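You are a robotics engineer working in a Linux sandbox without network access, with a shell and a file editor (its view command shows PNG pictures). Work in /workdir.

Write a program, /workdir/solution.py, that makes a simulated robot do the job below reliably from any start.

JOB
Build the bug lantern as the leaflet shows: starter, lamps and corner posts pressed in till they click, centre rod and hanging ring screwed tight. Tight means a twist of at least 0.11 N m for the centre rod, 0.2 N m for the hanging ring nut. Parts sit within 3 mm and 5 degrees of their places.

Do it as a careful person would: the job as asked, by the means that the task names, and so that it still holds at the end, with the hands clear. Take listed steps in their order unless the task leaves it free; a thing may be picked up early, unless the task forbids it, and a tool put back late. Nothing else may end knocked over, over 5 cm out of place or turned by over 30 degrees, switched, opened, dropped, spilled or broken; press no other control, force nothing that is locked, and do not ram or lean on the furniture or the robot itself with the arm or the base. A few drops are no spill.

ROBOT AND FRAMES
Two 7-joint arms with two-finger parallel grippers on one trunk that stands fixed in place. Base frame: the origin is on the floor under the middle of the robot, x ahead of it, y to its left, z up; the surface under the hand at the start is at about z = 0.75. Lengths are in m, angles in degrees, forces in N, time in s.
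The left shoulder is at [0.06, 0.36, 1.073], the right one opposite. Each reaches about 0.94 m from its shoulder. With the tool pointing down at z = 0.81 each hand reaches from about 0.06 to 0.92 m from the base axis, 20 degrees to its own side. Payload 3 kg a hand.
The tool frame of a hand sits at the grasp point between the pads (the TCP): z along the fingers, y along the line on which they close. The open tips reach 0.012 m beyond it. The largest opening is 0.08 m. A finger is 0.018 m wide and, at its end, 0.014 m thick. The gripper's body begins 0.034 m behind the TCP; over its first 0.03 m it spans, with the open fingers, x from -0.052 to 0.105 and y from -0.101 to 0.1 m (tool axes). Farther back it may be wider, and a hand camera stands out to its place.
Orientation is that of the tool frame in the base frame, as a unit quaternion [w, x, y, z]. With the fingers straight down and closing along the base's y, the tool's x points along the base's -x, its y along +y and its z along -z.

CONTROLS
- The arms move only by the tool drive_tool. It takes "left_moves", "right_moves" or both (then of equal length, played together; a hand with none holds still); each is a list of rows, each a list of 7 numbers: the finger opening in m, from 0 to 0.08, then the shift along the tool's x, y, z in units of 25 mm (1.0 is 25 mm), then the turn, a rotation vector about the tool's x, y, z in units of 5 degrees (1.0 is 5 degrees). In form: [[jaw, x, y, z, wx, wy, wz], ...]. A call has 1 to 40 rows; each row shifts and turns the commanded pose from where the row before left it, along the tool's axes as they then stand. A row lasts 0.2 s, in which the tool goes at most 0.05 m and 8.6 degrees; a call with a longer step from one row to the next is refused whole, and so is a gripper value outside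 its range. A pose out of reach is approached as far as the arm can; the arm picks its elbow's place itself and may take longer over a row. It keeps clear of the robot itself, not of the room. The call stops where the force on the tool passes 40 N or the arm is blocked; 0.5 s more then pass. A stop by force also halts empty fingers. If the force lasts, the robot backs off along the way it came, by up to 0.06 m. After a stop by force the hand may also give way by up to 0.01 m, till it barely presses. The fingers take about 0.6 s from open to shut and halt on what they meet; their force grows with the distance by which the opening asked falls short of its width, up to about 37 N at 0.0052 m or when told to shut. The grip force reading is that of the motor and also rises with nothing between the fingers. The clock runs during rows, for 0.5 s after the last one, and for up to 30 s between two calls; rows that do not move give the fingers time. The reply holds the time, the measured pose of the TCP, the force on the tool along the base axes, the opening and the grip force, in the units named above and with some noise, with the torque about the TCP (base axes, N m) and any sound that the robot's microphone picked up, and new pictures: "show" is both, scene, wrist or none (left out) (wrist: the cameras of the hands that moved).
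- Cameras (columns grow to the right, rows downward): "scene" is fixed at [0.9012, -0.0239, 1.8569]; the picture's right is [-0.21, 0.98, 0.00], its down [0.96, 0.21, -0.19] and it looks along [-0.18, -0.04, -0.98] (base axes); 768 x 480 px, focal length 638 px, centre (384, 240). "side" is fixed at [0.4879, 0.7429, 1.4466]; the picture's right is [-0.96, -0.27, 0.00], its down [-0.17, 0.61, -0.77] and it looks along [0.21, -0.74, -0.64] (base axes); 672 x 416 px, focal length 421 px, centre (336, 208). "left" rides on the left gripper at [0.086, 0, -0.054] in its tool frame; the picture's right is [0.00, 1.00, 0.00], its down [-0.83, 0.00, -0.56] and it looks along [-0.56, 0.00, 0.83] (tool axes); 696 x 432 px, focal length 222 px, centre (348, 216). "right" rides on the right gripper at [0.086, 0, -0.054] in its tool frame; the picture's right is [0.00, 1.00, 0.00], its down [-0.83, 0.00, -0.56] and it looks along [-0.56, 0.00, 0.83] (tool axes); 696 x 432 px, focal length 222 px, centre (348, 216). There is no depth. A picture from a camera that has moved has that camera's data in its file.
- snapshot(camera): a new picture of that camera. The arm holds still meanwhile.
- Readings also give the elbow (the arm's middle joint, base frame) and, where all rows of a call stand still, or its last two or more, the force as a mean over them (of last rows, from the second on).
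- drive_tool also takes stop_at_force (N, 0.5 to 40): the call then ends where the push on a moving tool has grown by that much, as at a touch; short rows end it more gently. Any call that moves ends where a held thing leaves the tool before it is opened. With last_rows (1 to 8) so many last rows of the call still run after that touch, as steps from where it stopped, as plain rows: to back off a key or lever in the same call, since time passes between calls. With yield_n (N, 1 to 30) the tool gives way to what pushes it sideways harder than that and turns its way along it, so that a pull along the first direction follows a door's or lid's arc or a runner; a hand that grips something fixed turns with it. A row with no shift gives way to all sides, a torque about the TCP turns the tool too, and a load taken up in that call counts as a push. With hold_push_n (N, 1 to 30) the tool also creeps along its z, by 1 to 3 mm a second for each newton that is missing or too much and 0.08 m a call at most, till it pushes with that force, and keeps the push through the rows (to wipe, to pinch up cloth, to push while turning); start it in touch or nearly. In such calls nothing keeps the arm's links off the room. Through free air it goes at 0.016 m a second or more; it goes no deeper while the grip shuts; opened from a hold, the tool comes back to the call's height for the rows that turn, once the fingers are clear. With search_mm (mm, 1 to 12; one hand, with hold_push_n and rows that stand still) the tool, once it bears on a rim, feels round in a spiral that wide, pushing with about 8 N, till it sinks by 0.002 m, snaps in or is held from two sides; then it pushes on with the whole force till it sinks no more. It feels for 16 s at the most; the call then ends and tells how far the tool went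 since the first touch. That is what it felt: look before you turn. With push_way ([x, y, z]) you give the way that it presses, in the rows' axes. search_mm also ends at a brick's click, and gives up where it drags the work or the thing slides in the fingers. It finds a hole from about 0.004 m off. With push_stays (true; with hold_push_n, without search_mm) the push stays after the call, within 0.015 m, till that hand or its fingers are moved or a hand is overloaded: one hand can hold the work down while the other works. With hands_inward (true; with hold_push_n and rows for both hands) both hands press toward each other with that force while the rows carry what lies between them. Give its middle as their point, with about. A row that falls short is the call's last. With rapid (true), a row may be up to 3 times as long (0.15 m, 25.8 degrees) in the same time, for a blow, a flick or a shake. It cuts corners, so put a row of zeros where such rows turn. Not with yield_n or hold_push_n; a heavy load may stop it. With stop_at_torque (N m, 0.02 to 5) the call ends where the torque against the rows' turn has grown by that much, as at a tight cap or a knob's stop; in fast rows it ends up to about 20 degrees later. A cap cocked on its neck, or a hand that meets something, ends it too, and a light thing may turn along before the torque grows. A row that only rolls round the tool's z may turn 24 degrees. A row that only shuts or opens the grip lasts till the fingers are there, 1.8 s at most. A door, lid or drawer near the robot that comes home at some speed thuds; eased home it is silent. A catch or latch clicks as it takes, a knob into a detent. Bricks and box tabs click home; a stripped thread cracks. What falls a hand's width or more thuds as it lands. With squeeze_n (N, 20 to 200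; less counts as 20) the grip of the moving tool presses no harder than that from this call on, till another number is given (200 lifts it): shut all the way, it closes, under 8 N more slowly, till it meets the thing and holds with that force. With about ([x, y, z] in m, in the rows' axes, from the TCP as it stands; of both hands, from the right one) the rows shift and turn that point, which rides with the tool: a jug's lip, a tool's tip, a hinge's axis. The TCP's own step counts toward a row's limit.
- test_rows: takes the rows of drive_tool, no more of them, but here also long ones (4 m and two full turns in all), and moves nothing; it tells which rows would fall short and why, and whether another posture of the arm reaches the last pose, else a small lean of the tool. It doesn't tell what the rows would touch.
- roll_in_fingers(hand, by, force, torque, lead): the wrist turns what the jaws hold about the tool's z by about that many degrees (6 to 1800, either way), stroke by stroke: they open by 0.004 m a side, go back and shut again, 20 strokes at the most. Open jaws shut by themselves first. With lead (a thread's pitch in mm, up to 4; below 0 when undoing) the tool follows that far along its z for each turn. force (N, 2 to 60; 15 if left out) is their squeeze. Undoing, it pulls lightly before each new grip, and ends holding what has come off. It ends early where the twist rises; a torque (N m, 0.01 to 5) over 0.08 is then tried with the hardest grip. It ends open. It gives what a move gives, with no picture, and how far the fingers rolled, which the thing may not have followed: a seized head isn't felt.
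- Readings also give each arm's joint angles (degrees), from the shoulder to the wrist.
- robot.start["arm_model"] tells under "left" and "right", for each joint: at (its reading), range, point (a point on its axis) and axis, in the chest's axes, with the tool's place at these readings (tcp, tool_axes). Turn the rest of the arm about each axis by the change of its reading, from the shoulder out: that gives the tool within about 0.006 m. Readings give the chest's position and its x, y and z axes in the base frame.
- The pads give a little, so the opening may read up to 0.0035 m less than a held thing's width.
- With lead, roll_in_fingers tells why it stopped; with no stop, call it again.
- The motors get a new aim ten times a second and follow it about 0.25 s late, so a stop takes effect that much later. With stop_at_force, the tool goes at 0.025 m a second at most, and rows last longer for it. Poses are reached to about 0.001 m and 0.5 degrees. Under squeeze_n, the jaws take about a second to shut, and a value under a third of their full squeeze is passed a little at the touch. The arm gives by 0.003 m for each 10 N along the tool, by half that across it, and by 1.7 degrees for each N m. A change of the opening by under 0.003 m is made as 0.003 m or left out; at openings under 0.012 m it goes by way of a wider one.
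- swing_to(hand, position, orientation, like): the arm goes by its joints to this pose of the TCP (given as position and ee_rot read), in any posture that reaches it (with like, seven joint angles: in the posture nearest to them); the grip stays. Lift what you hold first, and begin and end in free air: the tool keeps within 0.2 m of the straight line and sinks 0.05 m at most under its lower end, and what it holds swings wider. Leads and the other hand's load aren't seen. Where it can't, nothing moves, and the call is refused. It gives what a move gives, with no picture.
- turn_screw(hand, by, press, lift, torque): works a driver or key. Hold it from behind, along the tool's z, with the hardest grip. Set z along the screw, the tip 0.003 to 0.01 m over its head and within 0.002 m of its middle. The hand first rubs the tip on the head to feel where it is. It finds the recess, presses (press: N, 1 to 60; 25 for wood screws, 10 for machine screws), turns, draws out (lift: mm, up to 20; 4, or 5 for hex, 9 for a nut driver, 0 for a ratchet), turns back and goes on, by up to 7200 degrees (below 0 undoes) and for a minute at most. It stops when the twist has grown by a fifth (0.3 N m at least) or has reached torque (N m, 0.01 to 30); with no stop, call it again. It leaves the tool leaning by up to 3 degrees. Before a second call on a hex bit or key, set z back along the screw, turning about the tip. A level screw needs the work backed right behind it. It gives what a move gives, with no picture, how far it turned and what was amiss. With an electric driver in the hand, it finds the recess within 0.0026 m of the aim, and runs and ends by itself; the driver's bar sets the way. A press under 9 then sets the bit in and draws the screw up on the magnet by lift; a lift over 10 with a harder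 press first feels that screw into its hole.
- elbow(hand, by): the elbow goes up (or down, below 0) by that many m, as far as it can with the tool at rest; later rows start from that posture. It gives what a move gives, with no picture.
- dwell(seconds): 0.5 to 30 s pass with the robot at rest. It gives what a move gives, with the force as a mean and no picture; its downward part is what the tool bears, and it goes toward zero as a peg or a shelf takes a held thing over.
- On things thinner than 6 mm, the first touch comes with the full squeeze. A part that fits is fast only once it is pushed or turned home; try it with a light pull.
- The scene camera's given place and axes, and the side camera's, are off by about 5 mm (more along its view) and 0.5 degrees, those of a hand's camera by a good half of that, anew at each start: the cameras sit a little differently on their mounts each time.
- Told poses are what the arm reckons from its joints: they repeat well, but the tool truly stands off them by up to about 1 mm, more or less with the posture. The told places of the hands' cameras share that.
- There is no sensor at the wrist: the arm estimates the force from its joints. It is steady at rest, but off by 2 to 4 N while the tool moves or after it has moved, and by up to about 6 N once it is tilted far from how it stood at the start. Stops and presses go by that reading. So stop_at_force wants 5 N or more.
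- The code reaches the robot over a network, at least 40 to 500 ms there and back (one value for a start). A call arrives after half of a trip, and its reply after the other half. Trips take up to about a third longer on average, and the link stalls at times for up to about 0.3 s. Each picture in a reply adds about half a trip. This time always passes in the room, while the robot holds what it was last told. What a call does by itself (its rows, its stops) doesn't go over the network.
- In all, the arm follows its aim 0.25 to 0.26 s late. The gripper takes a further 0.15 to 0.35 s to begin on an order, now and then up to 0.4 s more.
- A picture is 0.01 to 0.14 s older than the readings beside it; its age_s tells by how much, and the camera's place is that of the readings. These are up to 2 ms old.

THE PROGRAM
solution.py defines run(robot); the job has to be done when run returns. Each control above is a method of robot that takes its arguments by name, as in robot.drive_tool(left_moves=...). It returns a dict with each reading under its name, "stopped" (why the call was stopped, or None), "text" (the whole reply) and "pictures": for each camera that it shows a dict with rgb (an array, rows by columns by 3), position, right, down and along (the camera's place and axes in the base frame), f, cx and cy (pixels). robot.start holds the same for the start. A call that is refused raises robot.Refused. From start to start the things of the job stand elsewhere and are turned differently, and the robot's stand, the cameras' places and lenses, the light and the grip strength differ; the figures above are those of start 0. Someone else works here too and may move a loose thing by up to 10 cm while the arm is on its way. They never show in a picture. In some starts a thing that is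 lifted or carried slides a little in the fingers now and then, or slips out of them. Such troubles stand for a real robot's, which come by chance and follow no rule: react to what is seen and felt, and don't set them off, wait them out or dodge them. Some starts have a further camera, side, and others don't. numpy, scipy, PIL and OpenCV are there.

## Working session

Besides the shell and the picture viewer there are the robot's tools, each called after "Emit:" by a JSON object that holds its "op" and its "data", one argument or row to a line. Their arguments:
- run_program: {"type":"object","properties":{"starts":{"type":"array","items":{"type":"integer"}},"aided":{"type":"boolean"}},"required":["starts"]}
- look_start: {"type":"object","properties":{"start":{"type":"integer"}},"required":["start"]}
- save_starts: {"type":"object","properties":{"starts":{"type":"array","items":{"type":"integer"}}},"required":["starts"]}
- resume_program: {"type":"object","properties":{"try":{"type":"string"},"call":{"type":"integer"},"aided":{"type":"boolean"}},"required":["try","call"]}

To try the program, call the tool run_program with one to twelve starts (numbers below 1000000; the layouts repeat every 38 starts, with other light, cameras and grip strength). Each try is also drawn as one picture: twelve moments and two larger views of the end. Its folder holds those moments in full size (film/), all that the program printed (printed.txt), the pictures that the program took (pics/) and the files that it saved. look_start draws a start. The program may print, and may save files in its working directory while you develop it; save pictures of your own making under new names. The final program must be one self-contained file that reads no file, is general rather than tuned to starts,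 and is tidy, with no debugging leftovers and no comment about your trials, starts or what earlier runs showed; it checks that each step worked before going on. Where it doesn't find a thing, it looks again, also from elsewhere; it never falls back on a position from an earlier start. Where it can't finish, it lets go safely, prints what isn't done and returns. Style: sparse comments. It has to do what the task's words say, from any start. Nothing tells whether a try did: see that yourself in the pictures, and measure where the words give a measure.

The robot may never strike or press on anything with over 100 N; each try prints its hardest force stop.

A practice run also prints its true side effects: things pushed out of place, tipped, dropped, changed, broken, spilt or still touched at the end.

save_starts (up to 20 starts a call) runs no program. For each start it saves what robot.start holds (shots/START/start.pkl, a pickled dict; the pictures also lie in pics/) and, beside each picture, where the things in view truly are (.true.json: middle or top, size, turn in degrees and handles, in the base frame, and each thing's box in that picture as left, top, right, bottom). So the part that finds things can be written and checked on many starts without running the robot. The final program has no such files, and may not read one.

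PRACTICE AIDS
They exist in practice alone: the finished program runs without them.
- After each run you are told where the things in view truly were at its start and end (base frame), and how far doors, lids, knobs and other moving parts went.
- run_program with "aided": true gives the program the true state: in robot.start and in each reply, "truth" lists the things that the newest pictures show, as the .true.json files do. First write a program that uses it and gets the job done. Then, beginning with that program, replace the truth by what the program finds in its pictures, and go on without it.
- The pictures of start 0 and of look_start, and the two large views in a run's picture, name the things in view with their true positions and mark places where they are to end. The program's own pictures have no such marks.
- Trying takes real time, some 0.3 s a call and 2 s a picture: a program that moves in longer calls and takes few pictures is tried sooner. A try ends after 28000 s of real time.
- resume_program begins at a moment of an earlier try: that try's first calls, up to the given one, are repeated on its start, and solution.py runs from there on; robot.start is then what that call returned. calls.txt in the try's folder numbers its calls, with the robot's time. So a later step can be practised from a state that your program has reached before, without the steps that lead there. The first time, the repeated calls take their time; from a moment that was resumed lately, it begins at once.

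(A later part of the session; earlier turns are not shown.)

```bash
cd /workdir; ls; wc -l src/*; cat tmp/build.sh; cat src/a_geom.py src/b_shapes.py
```

```text
__pycache__
pics
runs
shots
solution.py
src
start0
tmp
   215 src/a_geom.py
   223 src/b_shapes.py
   364 src/c_vision.py
   181 src/d_hand.py
   469 src/e_plan.py
   606 src/f_job.py
    44 src/y_drop.py
   147 src/z_dev.py
  2249 total
#!/bin/bash
cd /workdir
if [ "$1" = final ]; then cat src/[a-f]_*.py | grep -v '# dev$' > solution.py; else cat src/[a-f]_*.py src/z_dev.py $1 > solution.py; fi
python3 -m py_compile solution.py && wc -l solution.py
"""Builds the bug lantern in the leaflet's order. Lengths are in mm, angles in degrees."""
import contextlib
import functools
import itertools
from dataclasses import dataclass, replace

import cv2
import numpy as np
from scipy.optimize import least_squares
from scipy.spatial import ConvexHull, cKDTree
from scipy.spatial.transform import Rotation

X, Y, Z = np.eye(3)
TABLE = 750.0
RNG = np.random.default_rng(1)


# ---------------------------------------------------------------- geometry

def unit(v):
    return v / (np.linalg.norm(v, axis=-1, keepdims=True) + 1e-12)


def shift(*p):
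    T = np.eye(4)
    T[:3, 3] = np.hstack(p)
    return T


def turn(axis, angle=1.0):
    T = np.eye(4)
    T[:3, :3] = Rotation.from_rotvec(np.multiply(axis, angle), degrees=True).as_matrix()
    return T


def frame(p, x, y, z):
    T = shift(p)
    T[:3, :3] = np.column_stack([x, y, z])
    return T


def inv(T):
    return frame(-T[:3, :3].T @ T[:3, 3], *T[:3, :3])


def apply(T, points):
    return np.asarray(points, float) @ T[:3, :3].T + T[:3, 3]


def twist(d):
    return shift(d[:3]) @ turn(d[3:])


def untwist(T):
    return np.r_[T[:3, 3], Rotation.from_matrix(T[:3, :3]).as_rotvec(degrees=True)]


def apart(A, B):
    d = untwist(inv(A) @ B)
    return np.linalg.norm(d[:3]), np.linalg.norm(d[3:])


def above(T, height):
    return shift(0, 0, height) @ T


def spun(T, point, axis, angle):
    return shift(point) @ turn(axis, angle) @ shift(-np.asarray(point)) @ T


def angle_between(a, b):
    return np.degrees(np.arccos(np.clip(np.sum(a * b, -1), -1, 1)))


def yaw_of(T):
    return np.degrees(np.arctan2(T[1, 0], T[0, 0]))


def wrap(angle, period=360):
    return (angle + period / 2) % period - period / 2


def box(x0, x1, y0, y1, z0, z1):
    return np.array(list(itertools.product((x0, x1), (y0, y1), (z0, z1))), float)


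def disc(r, z, sides=16):
    a = np.arange(sides) * 2 * np.pi / sides
    r = r * 2 / (1 + np.cos(np.pi / sides))
    return np.column_stack([r * np.cos(a), r * np.sin(a), np.full(sides, float(z))])


def drum(r, z0, z1):
    return np.vstack([disc(r, z0), disc(r, z1)])


def rounded(w, d, r, z):
    a = np.radians([0, 30, 60, 90])
    arc = np.column_stack([w - r + r * np.cos(a), d - r + r * np.sin(a), np.full(4, float(z))])
    return np.vstack([arc, arc[::-1] * [-1, 1, 1], arc * [-1, -1, 1], arc[::-1] * [1, -1, 1]])


def oblong(w, d, z):
    return np.array([[w, d, z], [-w, d, z], [-w, -d, z], [w, -d, z]], float)


def walls(*outlines):
    """The convex pieces of a closed wall whose cross-section runs through the given outlines."""
    rings = np.array(outlines)
    return [np.vstack([rings[:, i - 1], rings[:, i]]) for i in range(rings.shape[1])]


def chamfered(wall, z0, z1):
    return (0, z0), (0, z1), (0.25 * wall, z1), (wall, z1 - wall), (wall, z0)


def socket(w, d, wall, z0, z1):
    return walls(*[oblong(w - inset, d - inset, z) for inset, z in chamfered(wall, z0, z1)])


def sleeve(r, wall, z0, z1):
    return walls(*[disc(r - inset, z, 12) for inset, z in chamfered(wall, z0, z1)])


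def paint(colour, solids, T=np.eye(4)):
    return [(apply(T, s), colour) for s in solids]


GREEN, CREAM, BLACK, GREY, WOOD, VIOLET, BRASS, STEEL, RED, WHITE, PAD = range(11)
COLOURS = np.array([(40, 68, 40), (195, 175, 145), (32, 30, 30), (155, 140, 122), (160, 112, 68), (120, 88, 145),
                    (185, 125, 35), (135, 122, 105), (160, 35, 30), (175, 165, 150), (55, 48, 48)], float)


class Shape:
    """A union of coloured convex solids, with points sampled along its edges and over its skin."""

    def __init__(self, solids, pitch=2.0):
        self.solids, self.pitch = solids, pitch
        planes, edges, skin = [], [], []
        for points, _ in solids:
            hull = ConvexHull(points)
            faces = np.unique(np.round(hull.equations, 3) + 0.0, axis=0)
            planes.append(faces)
            for i, corners in enumerate(hull.simplices):
                for k, j in enumerate(hull.neighbors[i]):
                    n1, n2 = hull.equations[i, :3], hull.equations[j, :3]
                    if j > i and n1 @ n2 < 0.995:
                        a, b = points[np.delete(corners, k)]
                        n = max(1, round(np.linalg.norm(b - a) / pitch))
                        along = a + np.outer((np.arange(n) + 0.5) / n, b - a)
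                        edges.append(np.hstack([along, np.tile(np.r_[unit(b - a), n1, n2], (n, 1))]))
            low, high = points.min(0), points.max(0)
            lattice = np.stack(np.meshgrid(*[np.linspace(a, b, int((b - a) / 7) + 2) for a, b in zip(low, high)]), -1)
            lattice = lattice.reshape(-1, 3)
            height = lattice @ faces[:, :3].T + faces[:, 3]
            lattice -= height.max(1, keepdims=True) * faces[height.argmax(1), :3]
            on = (abs(height.max(1)) < 4) & ((lattice @ faces[:, :3].T + faces[:, 3]).max(1) < 0.2)
            skin += [points, lattice[on]]
        most = max(map(len, planes))
        self.planes = np.array([np.resize(p, (most, 4)) for p in planes], np.float32)
        self.colours = np.array([c for _, c in solids])
        self.low = np.array([p.min(0) for p, _ in solids], np.float32)
        self.high = np.array([p.max(0) for p, _ in solids], np.float32)
        edges = np.vstack(edges)
        self.edges = edges[RNG.permutation(len(edges))].reshape(-1, 4, 3)
        skin = np.vstack(skin + [edges[:, :3]])
        self.skin = skin[np.unique(np.round(skin / 4), axis=0, return_index=True)[1]]
        self.middle = (self.low.min(0) + self.high.max(0)).astype(float) / 2
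        self.radius = np.linalg.norm(self.skin - self.middle, axis=1).max()

    def holds(self, points, depth):
        """How many of the points lie so deep inside."""
        near = points[np.linalg.norm(points - self.middle, axis=1) < self.radius]
        return sum(((near @ p[:, :3].T + p[:, 3]).max(1) < -depth).sum() for p in self.planes)

    def cast(self, origin, rays):
        """For the rays that hit: their indices, distances, colours and the normals there."""
        origin, rays = origin.astype(np.float32), rays.astype(np.float32)
        to = self.middle - origin
        near = np.flatnonzero((rays @ to) ** 2 > to @ to - self.radius ** 2 - 1)
        slope = 1 / (rays[near] + 1e-9)
        enter, leave = np.zeros((1, 1), np.float32), np.full((1, 1), 1e5, np.float32)
        for k in range(3):
            a, b = (np.outer(slope[:, k], bound[:, k] - origin[k]) for bound in (self.low, self.high))
            enter, leave = np.maximum(enter, np.minimum(a, b)), np.minimum(leave, np.maximum(a, b))
        r, s = np.nonzero(enter <= leave)
        r = near[r]
        rate = np.einsum('nkj,nj->nk', self.planes[s, :, :3], rays[r]) + 1e-9
        t = -(self.planes[:, :, :3] @ origin + self.planes[:, :, 3])[s] / rate
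        face = np.where(rate < 0, t, -1e9).argmax(1)
        enter = t[np.arange(len(r)), face]
        hit = np.flatnonzero((enter < np.where(rate > 0, t, 1e9).min(1)) & (enter > 0))
        hit = hit[np.argsort(enter[hit])]
        hit = hit[np.unique(r[hit], return_index=True)[1]]
        return r[hit], enter[hit], self.colours[s[hit]], self.planes[s[hit], face[hit], :3]


def joined(bodies):
    return Shape([(apply(T, s), c) for shape, T in bodies for s, c in shape.solids], bodies[0][0].pitch)


def skin_of(bodies):
    return np.vstack([apply(T, shape.skin) for shape, T in bodies] or [np.zeros(3)]).astype(np.float32)


def cast(origin, rays, bodies):
    """Distance, colour, normal and body index of what each ray meets first; bodies are (shape, pose) pairs."""
    depth = np.where(rays[:, 2] < -0.05, (TABLE - 0.5 - origin[2]) / np.minimum(rays[:, 2], -0.05), 1e4)
    colour, normal, owner = np.full(len(rays), WOOD), np.tile(Z, (len(rays), 1)), np.full(len(rays), -1)
    for k, (shape, T) in enumerate(bodies):
        i, t, c, n = shape.cast(apply(inv(T), origin), rays @ T[:3, :3])
        first = (t < depth[i]) | (owner[i] < 0)
        i = i[first]
        depth[i], colour[i], normal[i], owner[i] = t[first], c[first], n[first] @ T[:3, :3].T, k
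    return depth, colour, normal, owner


# ---------------------------------------------------------------- the hand and the kit

def finger_shape():
    def slab(x, *section):
        return np.array([(s * x, y, z) for y, z in section for s in (-1, 1)])

    body = [slab(8.75, (9.55, 10), (14.5, 10), (14.6, -5.5), (9.55, -5.5)),
            slab(9.4, (8.1, -5.5), (15.3, -5.5), (26.2, -21.8), (17.1, -21.8)),
            slab(9.4, (12.5, -24), (26.2, -21.8), (26.2, -34), (11, -34))]
    return paint(PAD, [slab(8.75, (0, 10), (9.55, 10), (9.55, -5.2), (0, -5.2))]) + paint(WHITE, body)


def finger_pair(gap):
    """Both fingers, with only those edges that stand out clearly in the hand's own camera."""
    shape = Shape([((s + [0, gap / 2, 0]) * [1, side, 1], c) for s, c in finger_shape() for side in (1, -1)], 1.0)
    y, z, lengthwise = abs(shape.edges[:, 0, 1]) - gap / 2, shape.edges[:, 0, 2], abs(shape.edges[:, 1, 1]) < 0.9
    shape.edges = shape.edges[(y > 2.5) & ((z > -19) | ((y > 20) & (z > -30) & lengthwise))]
    return shape


FINGERS = [Shape([(s * [1, side, 1], c) for s, c in finger_shape()], 3.0) for side in (1, -1)]
HAND_BOXES = [(-20, 20, -103, 103, -48, -34), (-26, 26, -104, 104, -104, -48), (-53, -26, -17, 17, -82, -44),
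              (74, 114, -15, 15, -84, -46), (26, 56, -8, 8, -100, -76), (56, 80, -8, 8, -90, -66),
              (-45, 45, -45, 45, -260, -94), (-75, -20, -80, -20, -150, -104)]
FINGER_BOXES = [(-9, 9, 0, 14.6, -5.5, 11), (-9.5, 9.5, 8, 20.5, -14, -5.5), (-9.5, 9.5, 11, 26.2, -34, -14)]
LINK = 62.0
PALM = Shape(paint(WHITE, [box(-15, 15, -100, 100, -60, -34)]), 20.0)
BODY = Shape(paint(WHITE, [box(*b) for b in HAND_BOXES]), 6.0)


def finger_bodies(tool, gap):
    return [(FINGERS[0], tool @ shift(0, gap / 2, 0)), (FINGERS[1], tool @ shift(0, -gap / 2, 0))]


FLOOR = 30.0
QUARTERS = [turn(Z, a) for a in (0, 90, 180, 270)]
HALVES = QUARTERS[::2]
ROUND = [turn(Z, a) for a in range(0, 360, 30)]


def base_solids():
    slab = [rounded(78.5, 78.5, 1, 0), rounded(81.5, 81.5, 4, 3), rounded(81.5, 81.5, 4, 28.5),
            rounded(80, 80, 2.5, FLOOR)]
    solids = paint(GREEN, [np.vstack(slab)])
    for T in QUARTERS:
        solids += paint(GREEN, socket(13.3, 13.3, 3, FLOOR, 44), T @ shift(66, 66, 0))
        solids += paint(GREEN, [box(62.2, 70, -52.7, 52.7, FLOOR, 43.7)], T)
    for T in HALVES:
        solids += paint(BLACK, socket(48.5, 5, 3, FLOOR, 42), T @ shift(0, 28.5, 0))
        solids += paint(CREAM, socket(12.5, 19.5, 3.1, FLOOR, 43), T @ shift(34, 0, 0))
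    return solids + paint(CREAM, sleeve(13.4, 2.8, FLOOR, 41), shift(0, -48, 0)) + paint(STEEL, [drum(3.1, FLOOR, 41)])


def tray_solids():
    rim = walls(rounded(125.5, 165.5, 13, 0), rounded(125.5, 165.5, 13, 11.5), rounded(123.5, 163.5, 11, 11.5),
                rounded(123.5, 163.5, 11, 0))
    return paint(GREY, [np.vstack([rounded(123.5, 163.5, 11, 0), rounded(123.5, 163.5, 11, 4)])] + rim)


def plate_solids(colour, w, h, bars, bar):
    rails = [box(-w, w, -1.5, 1.5, 0, 13.5), box(-w, w, -1.5, 1.5, h - 13.5, h)]
    rails += [box(x, x + 8, -1.5, 1.5, 13.5, h - 13.5) for x in (-w, w - 8)]
    places = np.linspace(8 - w, w - 8, bars + 2)[1:-1]
    return paint(colour, rails + [box(x - bar, x + bar, -1.2, 1.2, 13.5, h - 13.5) for x in places])


def lamp_solids():
    tube = np.vstack([disc(6.25, 24, 12), disc(6.25, 99, 12), disc(4.7, 103, 12), disc(2, 105, 12)])
    return paint(CREAM, [box(-8.8, 8.8, -16, 16, 0, 24)]) + paint(VIOLET, [tube + [0, 7.2, 0], tube - [0, 7.2, 0]])


def ring_solids():
    hoop = walls(*[disc(13.6 + 2.2 * np.cos(a), 2.2 * np.sin(a), 14) for a in np.arange(10) * np.pi / 5])
    return paint(BRASS, [drum(12, 0, 16.5)]) + paint(BRASS, hoop, shift(0, 0, 31) @ turn(Y, 90))


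def roof_solids():
    boss = walls(disc(13.8, 17), disc(13.8, 36), disc(3.6, 36), disc(3.6, 17))
    return paint(GREEN, [np.vstack([oblong(84, 84, 0), oblong(84, 84, 8.3), oblong(12, 12, 22)])] + boss)


ROD_SLOT = shift(95, -45, 4)
SLOTS = {('rack', 'wire grid'): [shift(-42, y, 4) for y in (-126, -76)],
         ('rack', 'corner post'): [shift(85, y, 4) for y in (-120, -40, 40, 120)],
         ('rack', 'guard panel'): [shift(-42, y, 4) for y in (-22, 28, 78, 128)],
         ('tray', 'centre rod'): [ROD_SLOT]}


def rack_solids():
    sizes = {'wire grid': (48, 4.6), 'corner post': (13.2, 13.2), 'guard panel': (63, 4.6)}
    return tray_solids() + [s for name, size in sizes.items() for T in SLOTS['rack', name]
                            for s in paint(GREY, socket(*size, 2.6, 0, 16), T)]


def holder_solids():
    lamps = [s for x in (30, 90) for s in paint(GREY, socket(12, 19.5, 3, 4, 12), shift(x, -110, 0))]
    return tray_solids() + lamps + paint(GREY, sleeve(11, 3, 0, 21), ROD_SLOT)


BASE = Shape(base_solids())
RACK = Shape(rack_solids(), 4.0)
TRAY = Shape(holder_solids(), 3.0)
LEAFLET = Shape(paint(CREAM, [box(0, 2, -210, 210, 0, 297)], turn(Y, 29)), 4.0)
ROD = Shape(paint(STEEL, [drum(7, 0, 89), drum(9.2, 89, 114.5), drum(2.5, 114.5, 160)]))
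STARTER = Shape(paint(CREAM, [drum(10.4, 0, 20.3), drum(10.4, 27.3, 34)]) + paint(RED, [drum(10.4, 20.3, 27.3)]), 1.0)
LAMP = Shape(lamp_solids(), 1.5)
GRID = Shape(plate_solids(STEEL, 45, 100, 0, 0), 1.5)
POST = Shape(paint(BLACK, [box(-5.1, 5.1, -5.1, 5.1, 0, 120)] + [apply(T, box(2.6, 10, 2.6, 10, 0, 120)) for T in QUARTERS]))
PANEL = Shape(plate_solids(GREEN, 60, 104, 8, 1.5))
ROOF = Shape(roof_solids())
RING = Shape(ring_solids(), 1.0)


def resting(shape, *turns):
    """The poses in which the shape rests on the origin after each of these turns."""
    poses = [T @ shift(-shape.middle) for T in turns]
    return [shift(0, 0, -apply(T, shape.skin)[:, 2].min()) @ T for T in poses]


def perches(shape, lying, dips, axis=Y):
    """Poses in which a shape that lies like this may be propped on other things."""
    return [above(T, height) for dip, T in zip(dips, resting(shape, *[turn(axis, dip) @ lying for dip in dips]))
            for height in (0, 16)[:1 + (abs(dip) < 15)]]


def either_end_up(turns, height):
    return turns + [T @ shift(0, 0, height) @ turn(X, 180) for T in turns]


def plate_perches(shape):
    return perches(shape, ON_EDGE, (0, 10, 22, 35, 52, 70), X) + perches(shape, ON_EDGE, (8, 20))


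@dataclass(eq=False)
class Spot:
    """A place to grip a part: its x and z, the width there and the ways the jaws may lie round the part's axis.
    It is amid if the part runs on evenly to both sides."""
    x: float
    z: float
    width: float
    spins: list
    cost: float = 0.0
    amid: bool = False


@dataclass(eq=False)
class Kind:
    """turns leave it looking the same; seats are in the base's frame; depth is how far it goes in and lean how far
    the hand may lean while fitting it; from a tilt of `rights` it drops back on its foot; tight is in N m; lying, it
    may be tilted by `rocks` from its rests; quality is the share of its edges that a clear picture shows; swivel is
    how far it may be turned on the table."""
    name: str
    shape: Shape
    turns: list
    rests: list
    spots: list = ()
    seats: list = ()
    depth: float = 0.0
    fastening: str = 'loose'
    lean: float = 40.0
    rights: float = 0.0
    tight: float = 0.0
    rocks: float = 0.1
    quality: float = 0.6
    swivel: float = 180.0
    perches: list = ()
    more_spots: list = ()
    propped: bool = False

    @property
    def plate(self):
        return self.shape in (GRID, PANEL)

    @property
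    def long(self):
        """Whether there is room for both hands on it."""
        return self.plate or self.shape in (ROD, LAMP, POST)

    def fallen(self):
        return replace(self, rests=[*self.rests, *self.perches], spots=[*self.spots, *self.more_spots], rocks=4, propped=True)


UP, FLAT, ON_EDGE = np.eye(4), turn(Y, 90), turn(X, 90)
CROSSWISE, LENGTHWISE = QUARTERS[1::2], [turn(X, 90), turn(X, -90)]
RING_RESTS = (0, 0), (0, 14), (20, 9), (-20, 9), (38, 0), (-38, 0), (90, -5)
KINDS = {k.name: k for k in [
    Kind('base', BASE, [UP], [UP], [Spot(x, 46.5, 67, HALVES) for x in (28, -28)]),
    Kind('rack', RACK, [UP], [UP], swivel=30),
    Kind('tray', TRAY, [UP], [UP], swivel=30),
    Kind('leaflet', LEAFLET, [UP], [UP], swivel=30),
    Kind('centre rod', ROD, ROUND, resting(ROD, UP, turn(Y, 88.6)),
         [Spot(0, 134, 5, ROUND), Spot(0, 102, 18.4, ROUND, 2), Spot(0, 70, 14, ROUND, 1, True)],
         [shift(0, 0, 36)], 5, 'screw', 64, tight=0.11, perches=perches(ROD, FLAT, (0, -8, 8, -18, 18, -30, -45, -62)),
         more_spots=[Spot(0, z, 14, ROUND, 1, z > 10) for z in (8, 23, 38, 54)] + [Spot(0, 150, 5, ROUND, 1)]),
    Kind('starter', STARTER, ROUND, resting(STARTER, UP, FLAT),
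         [Spot(0, 27, 20.8, ROUND), Spot(0, 31, 20.8, ROUND, 0.7), Spot(0, 17, 34, LENGTHWISE, 4)],
         [shift(0, -48, FLOOR)], 11, 'press', 40, 16, perches=perches(STARTER, FLAT, (0, -25, 25))),
    Kind('lamp', LAMP, HALVES, resting(LAMP, UP, turn(Y, 92), turn(X, 91.6)),
         [Spot(0, 12, 32, HALVES), Spot(0, 12, 17.6, CROSSWISE, 0.3)]
         + [Spot(0, z, 27, HALVES, 0, 50 < z < 80) for z in (42, 61, 76, 91)]
         + [Spot(0, z, 12.5, CROSSWISE, 0.3, z == 61) for z in (61, 88)],
         [T @ shift(34, 0, FLOOR) for T in HALVES], 13, 'press',
         perches=[T for lying in (FLAT, FLAT @ turn(Z, 90)) for T in perches(LAMP, lying, (-10, 10, -25, 25))]),
    Kind('wire grid', GRID, either_end_up(HALVES, 100), resting(GRID, UP, ON_EDGE),
         [Spot(x, z, 3, HALVES, abs(x) / 40 + (z - 96) / 6)
          for x in (0, 8, -8, 16, -16, 24, -24, 34, -34, 42, -42) for z in (96, 101)],
         [T @ shift(0, 29, FLOOR) for T in HALVES], 12, lean=55, perches=plate_perches(GRID)),
    Kind('corner post', POST, either_end_up(QUARTERS, 120), resting(POST, UP, FLAT),
         [Spot(0, z, 20, QUARTERS) for z in (104, 16)] + [Spot(0, 60, 20, QUARTERS, 1, True)],
         [T @ shift(66, 66, FLOOR) for T in QUARTERS], 15, 'press', perches=perches(POST, FLAT, (0, 7, 17, 30, 48, 68)),
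         more_spots=[Spot(0, z, 20, QUARTERS, 1, 10 < z < 110) for z in (6, 24, 36, 48, 72, 84, 96, 114)]),
    Kind('guard panel', PANEL, either_end_up(HALVES, 104), resting(PANEL, UP, ON_EDGE),
         [Spot(x, 100, 3, HALVES, abs(x) / 40) for x in (0, 18, -18, 28, -28, 37, -37)] + [Spot(0, 110, 3, HALVES, 30)],
         [T @ shift(0, 66, 44) for T in QUARTERS], 106, lean=55, perches=plate_perches(PANEL)),
    Kind('roof', ROOF, QUARTERS, [UP], [Spot(0, 36, 27.6, ROUND)], [shift(0, 0, 144)], 46, quality=0.75,
         perches=perches(ROOF, UP, (3, 8, 18))),
    Kind('hanging ring', RING, HALVES, resting(RING, UP, *[turn(Y, 90 + dip) @ turn(Z, roll) for roll, dip in RING_RESTS]),
         [Spot(0, 45, 4.4, CROSSWISE), Spot(0, 11, 24, ROUND), Spot(0, 23.4, 46.8, LENGTHWISE, 4)],
         [shift(0, 0, 186) @ T for T in ROUND[:6]], 4, 'screw', 25, 23, tight=0.2, rocks=4),
]}
```

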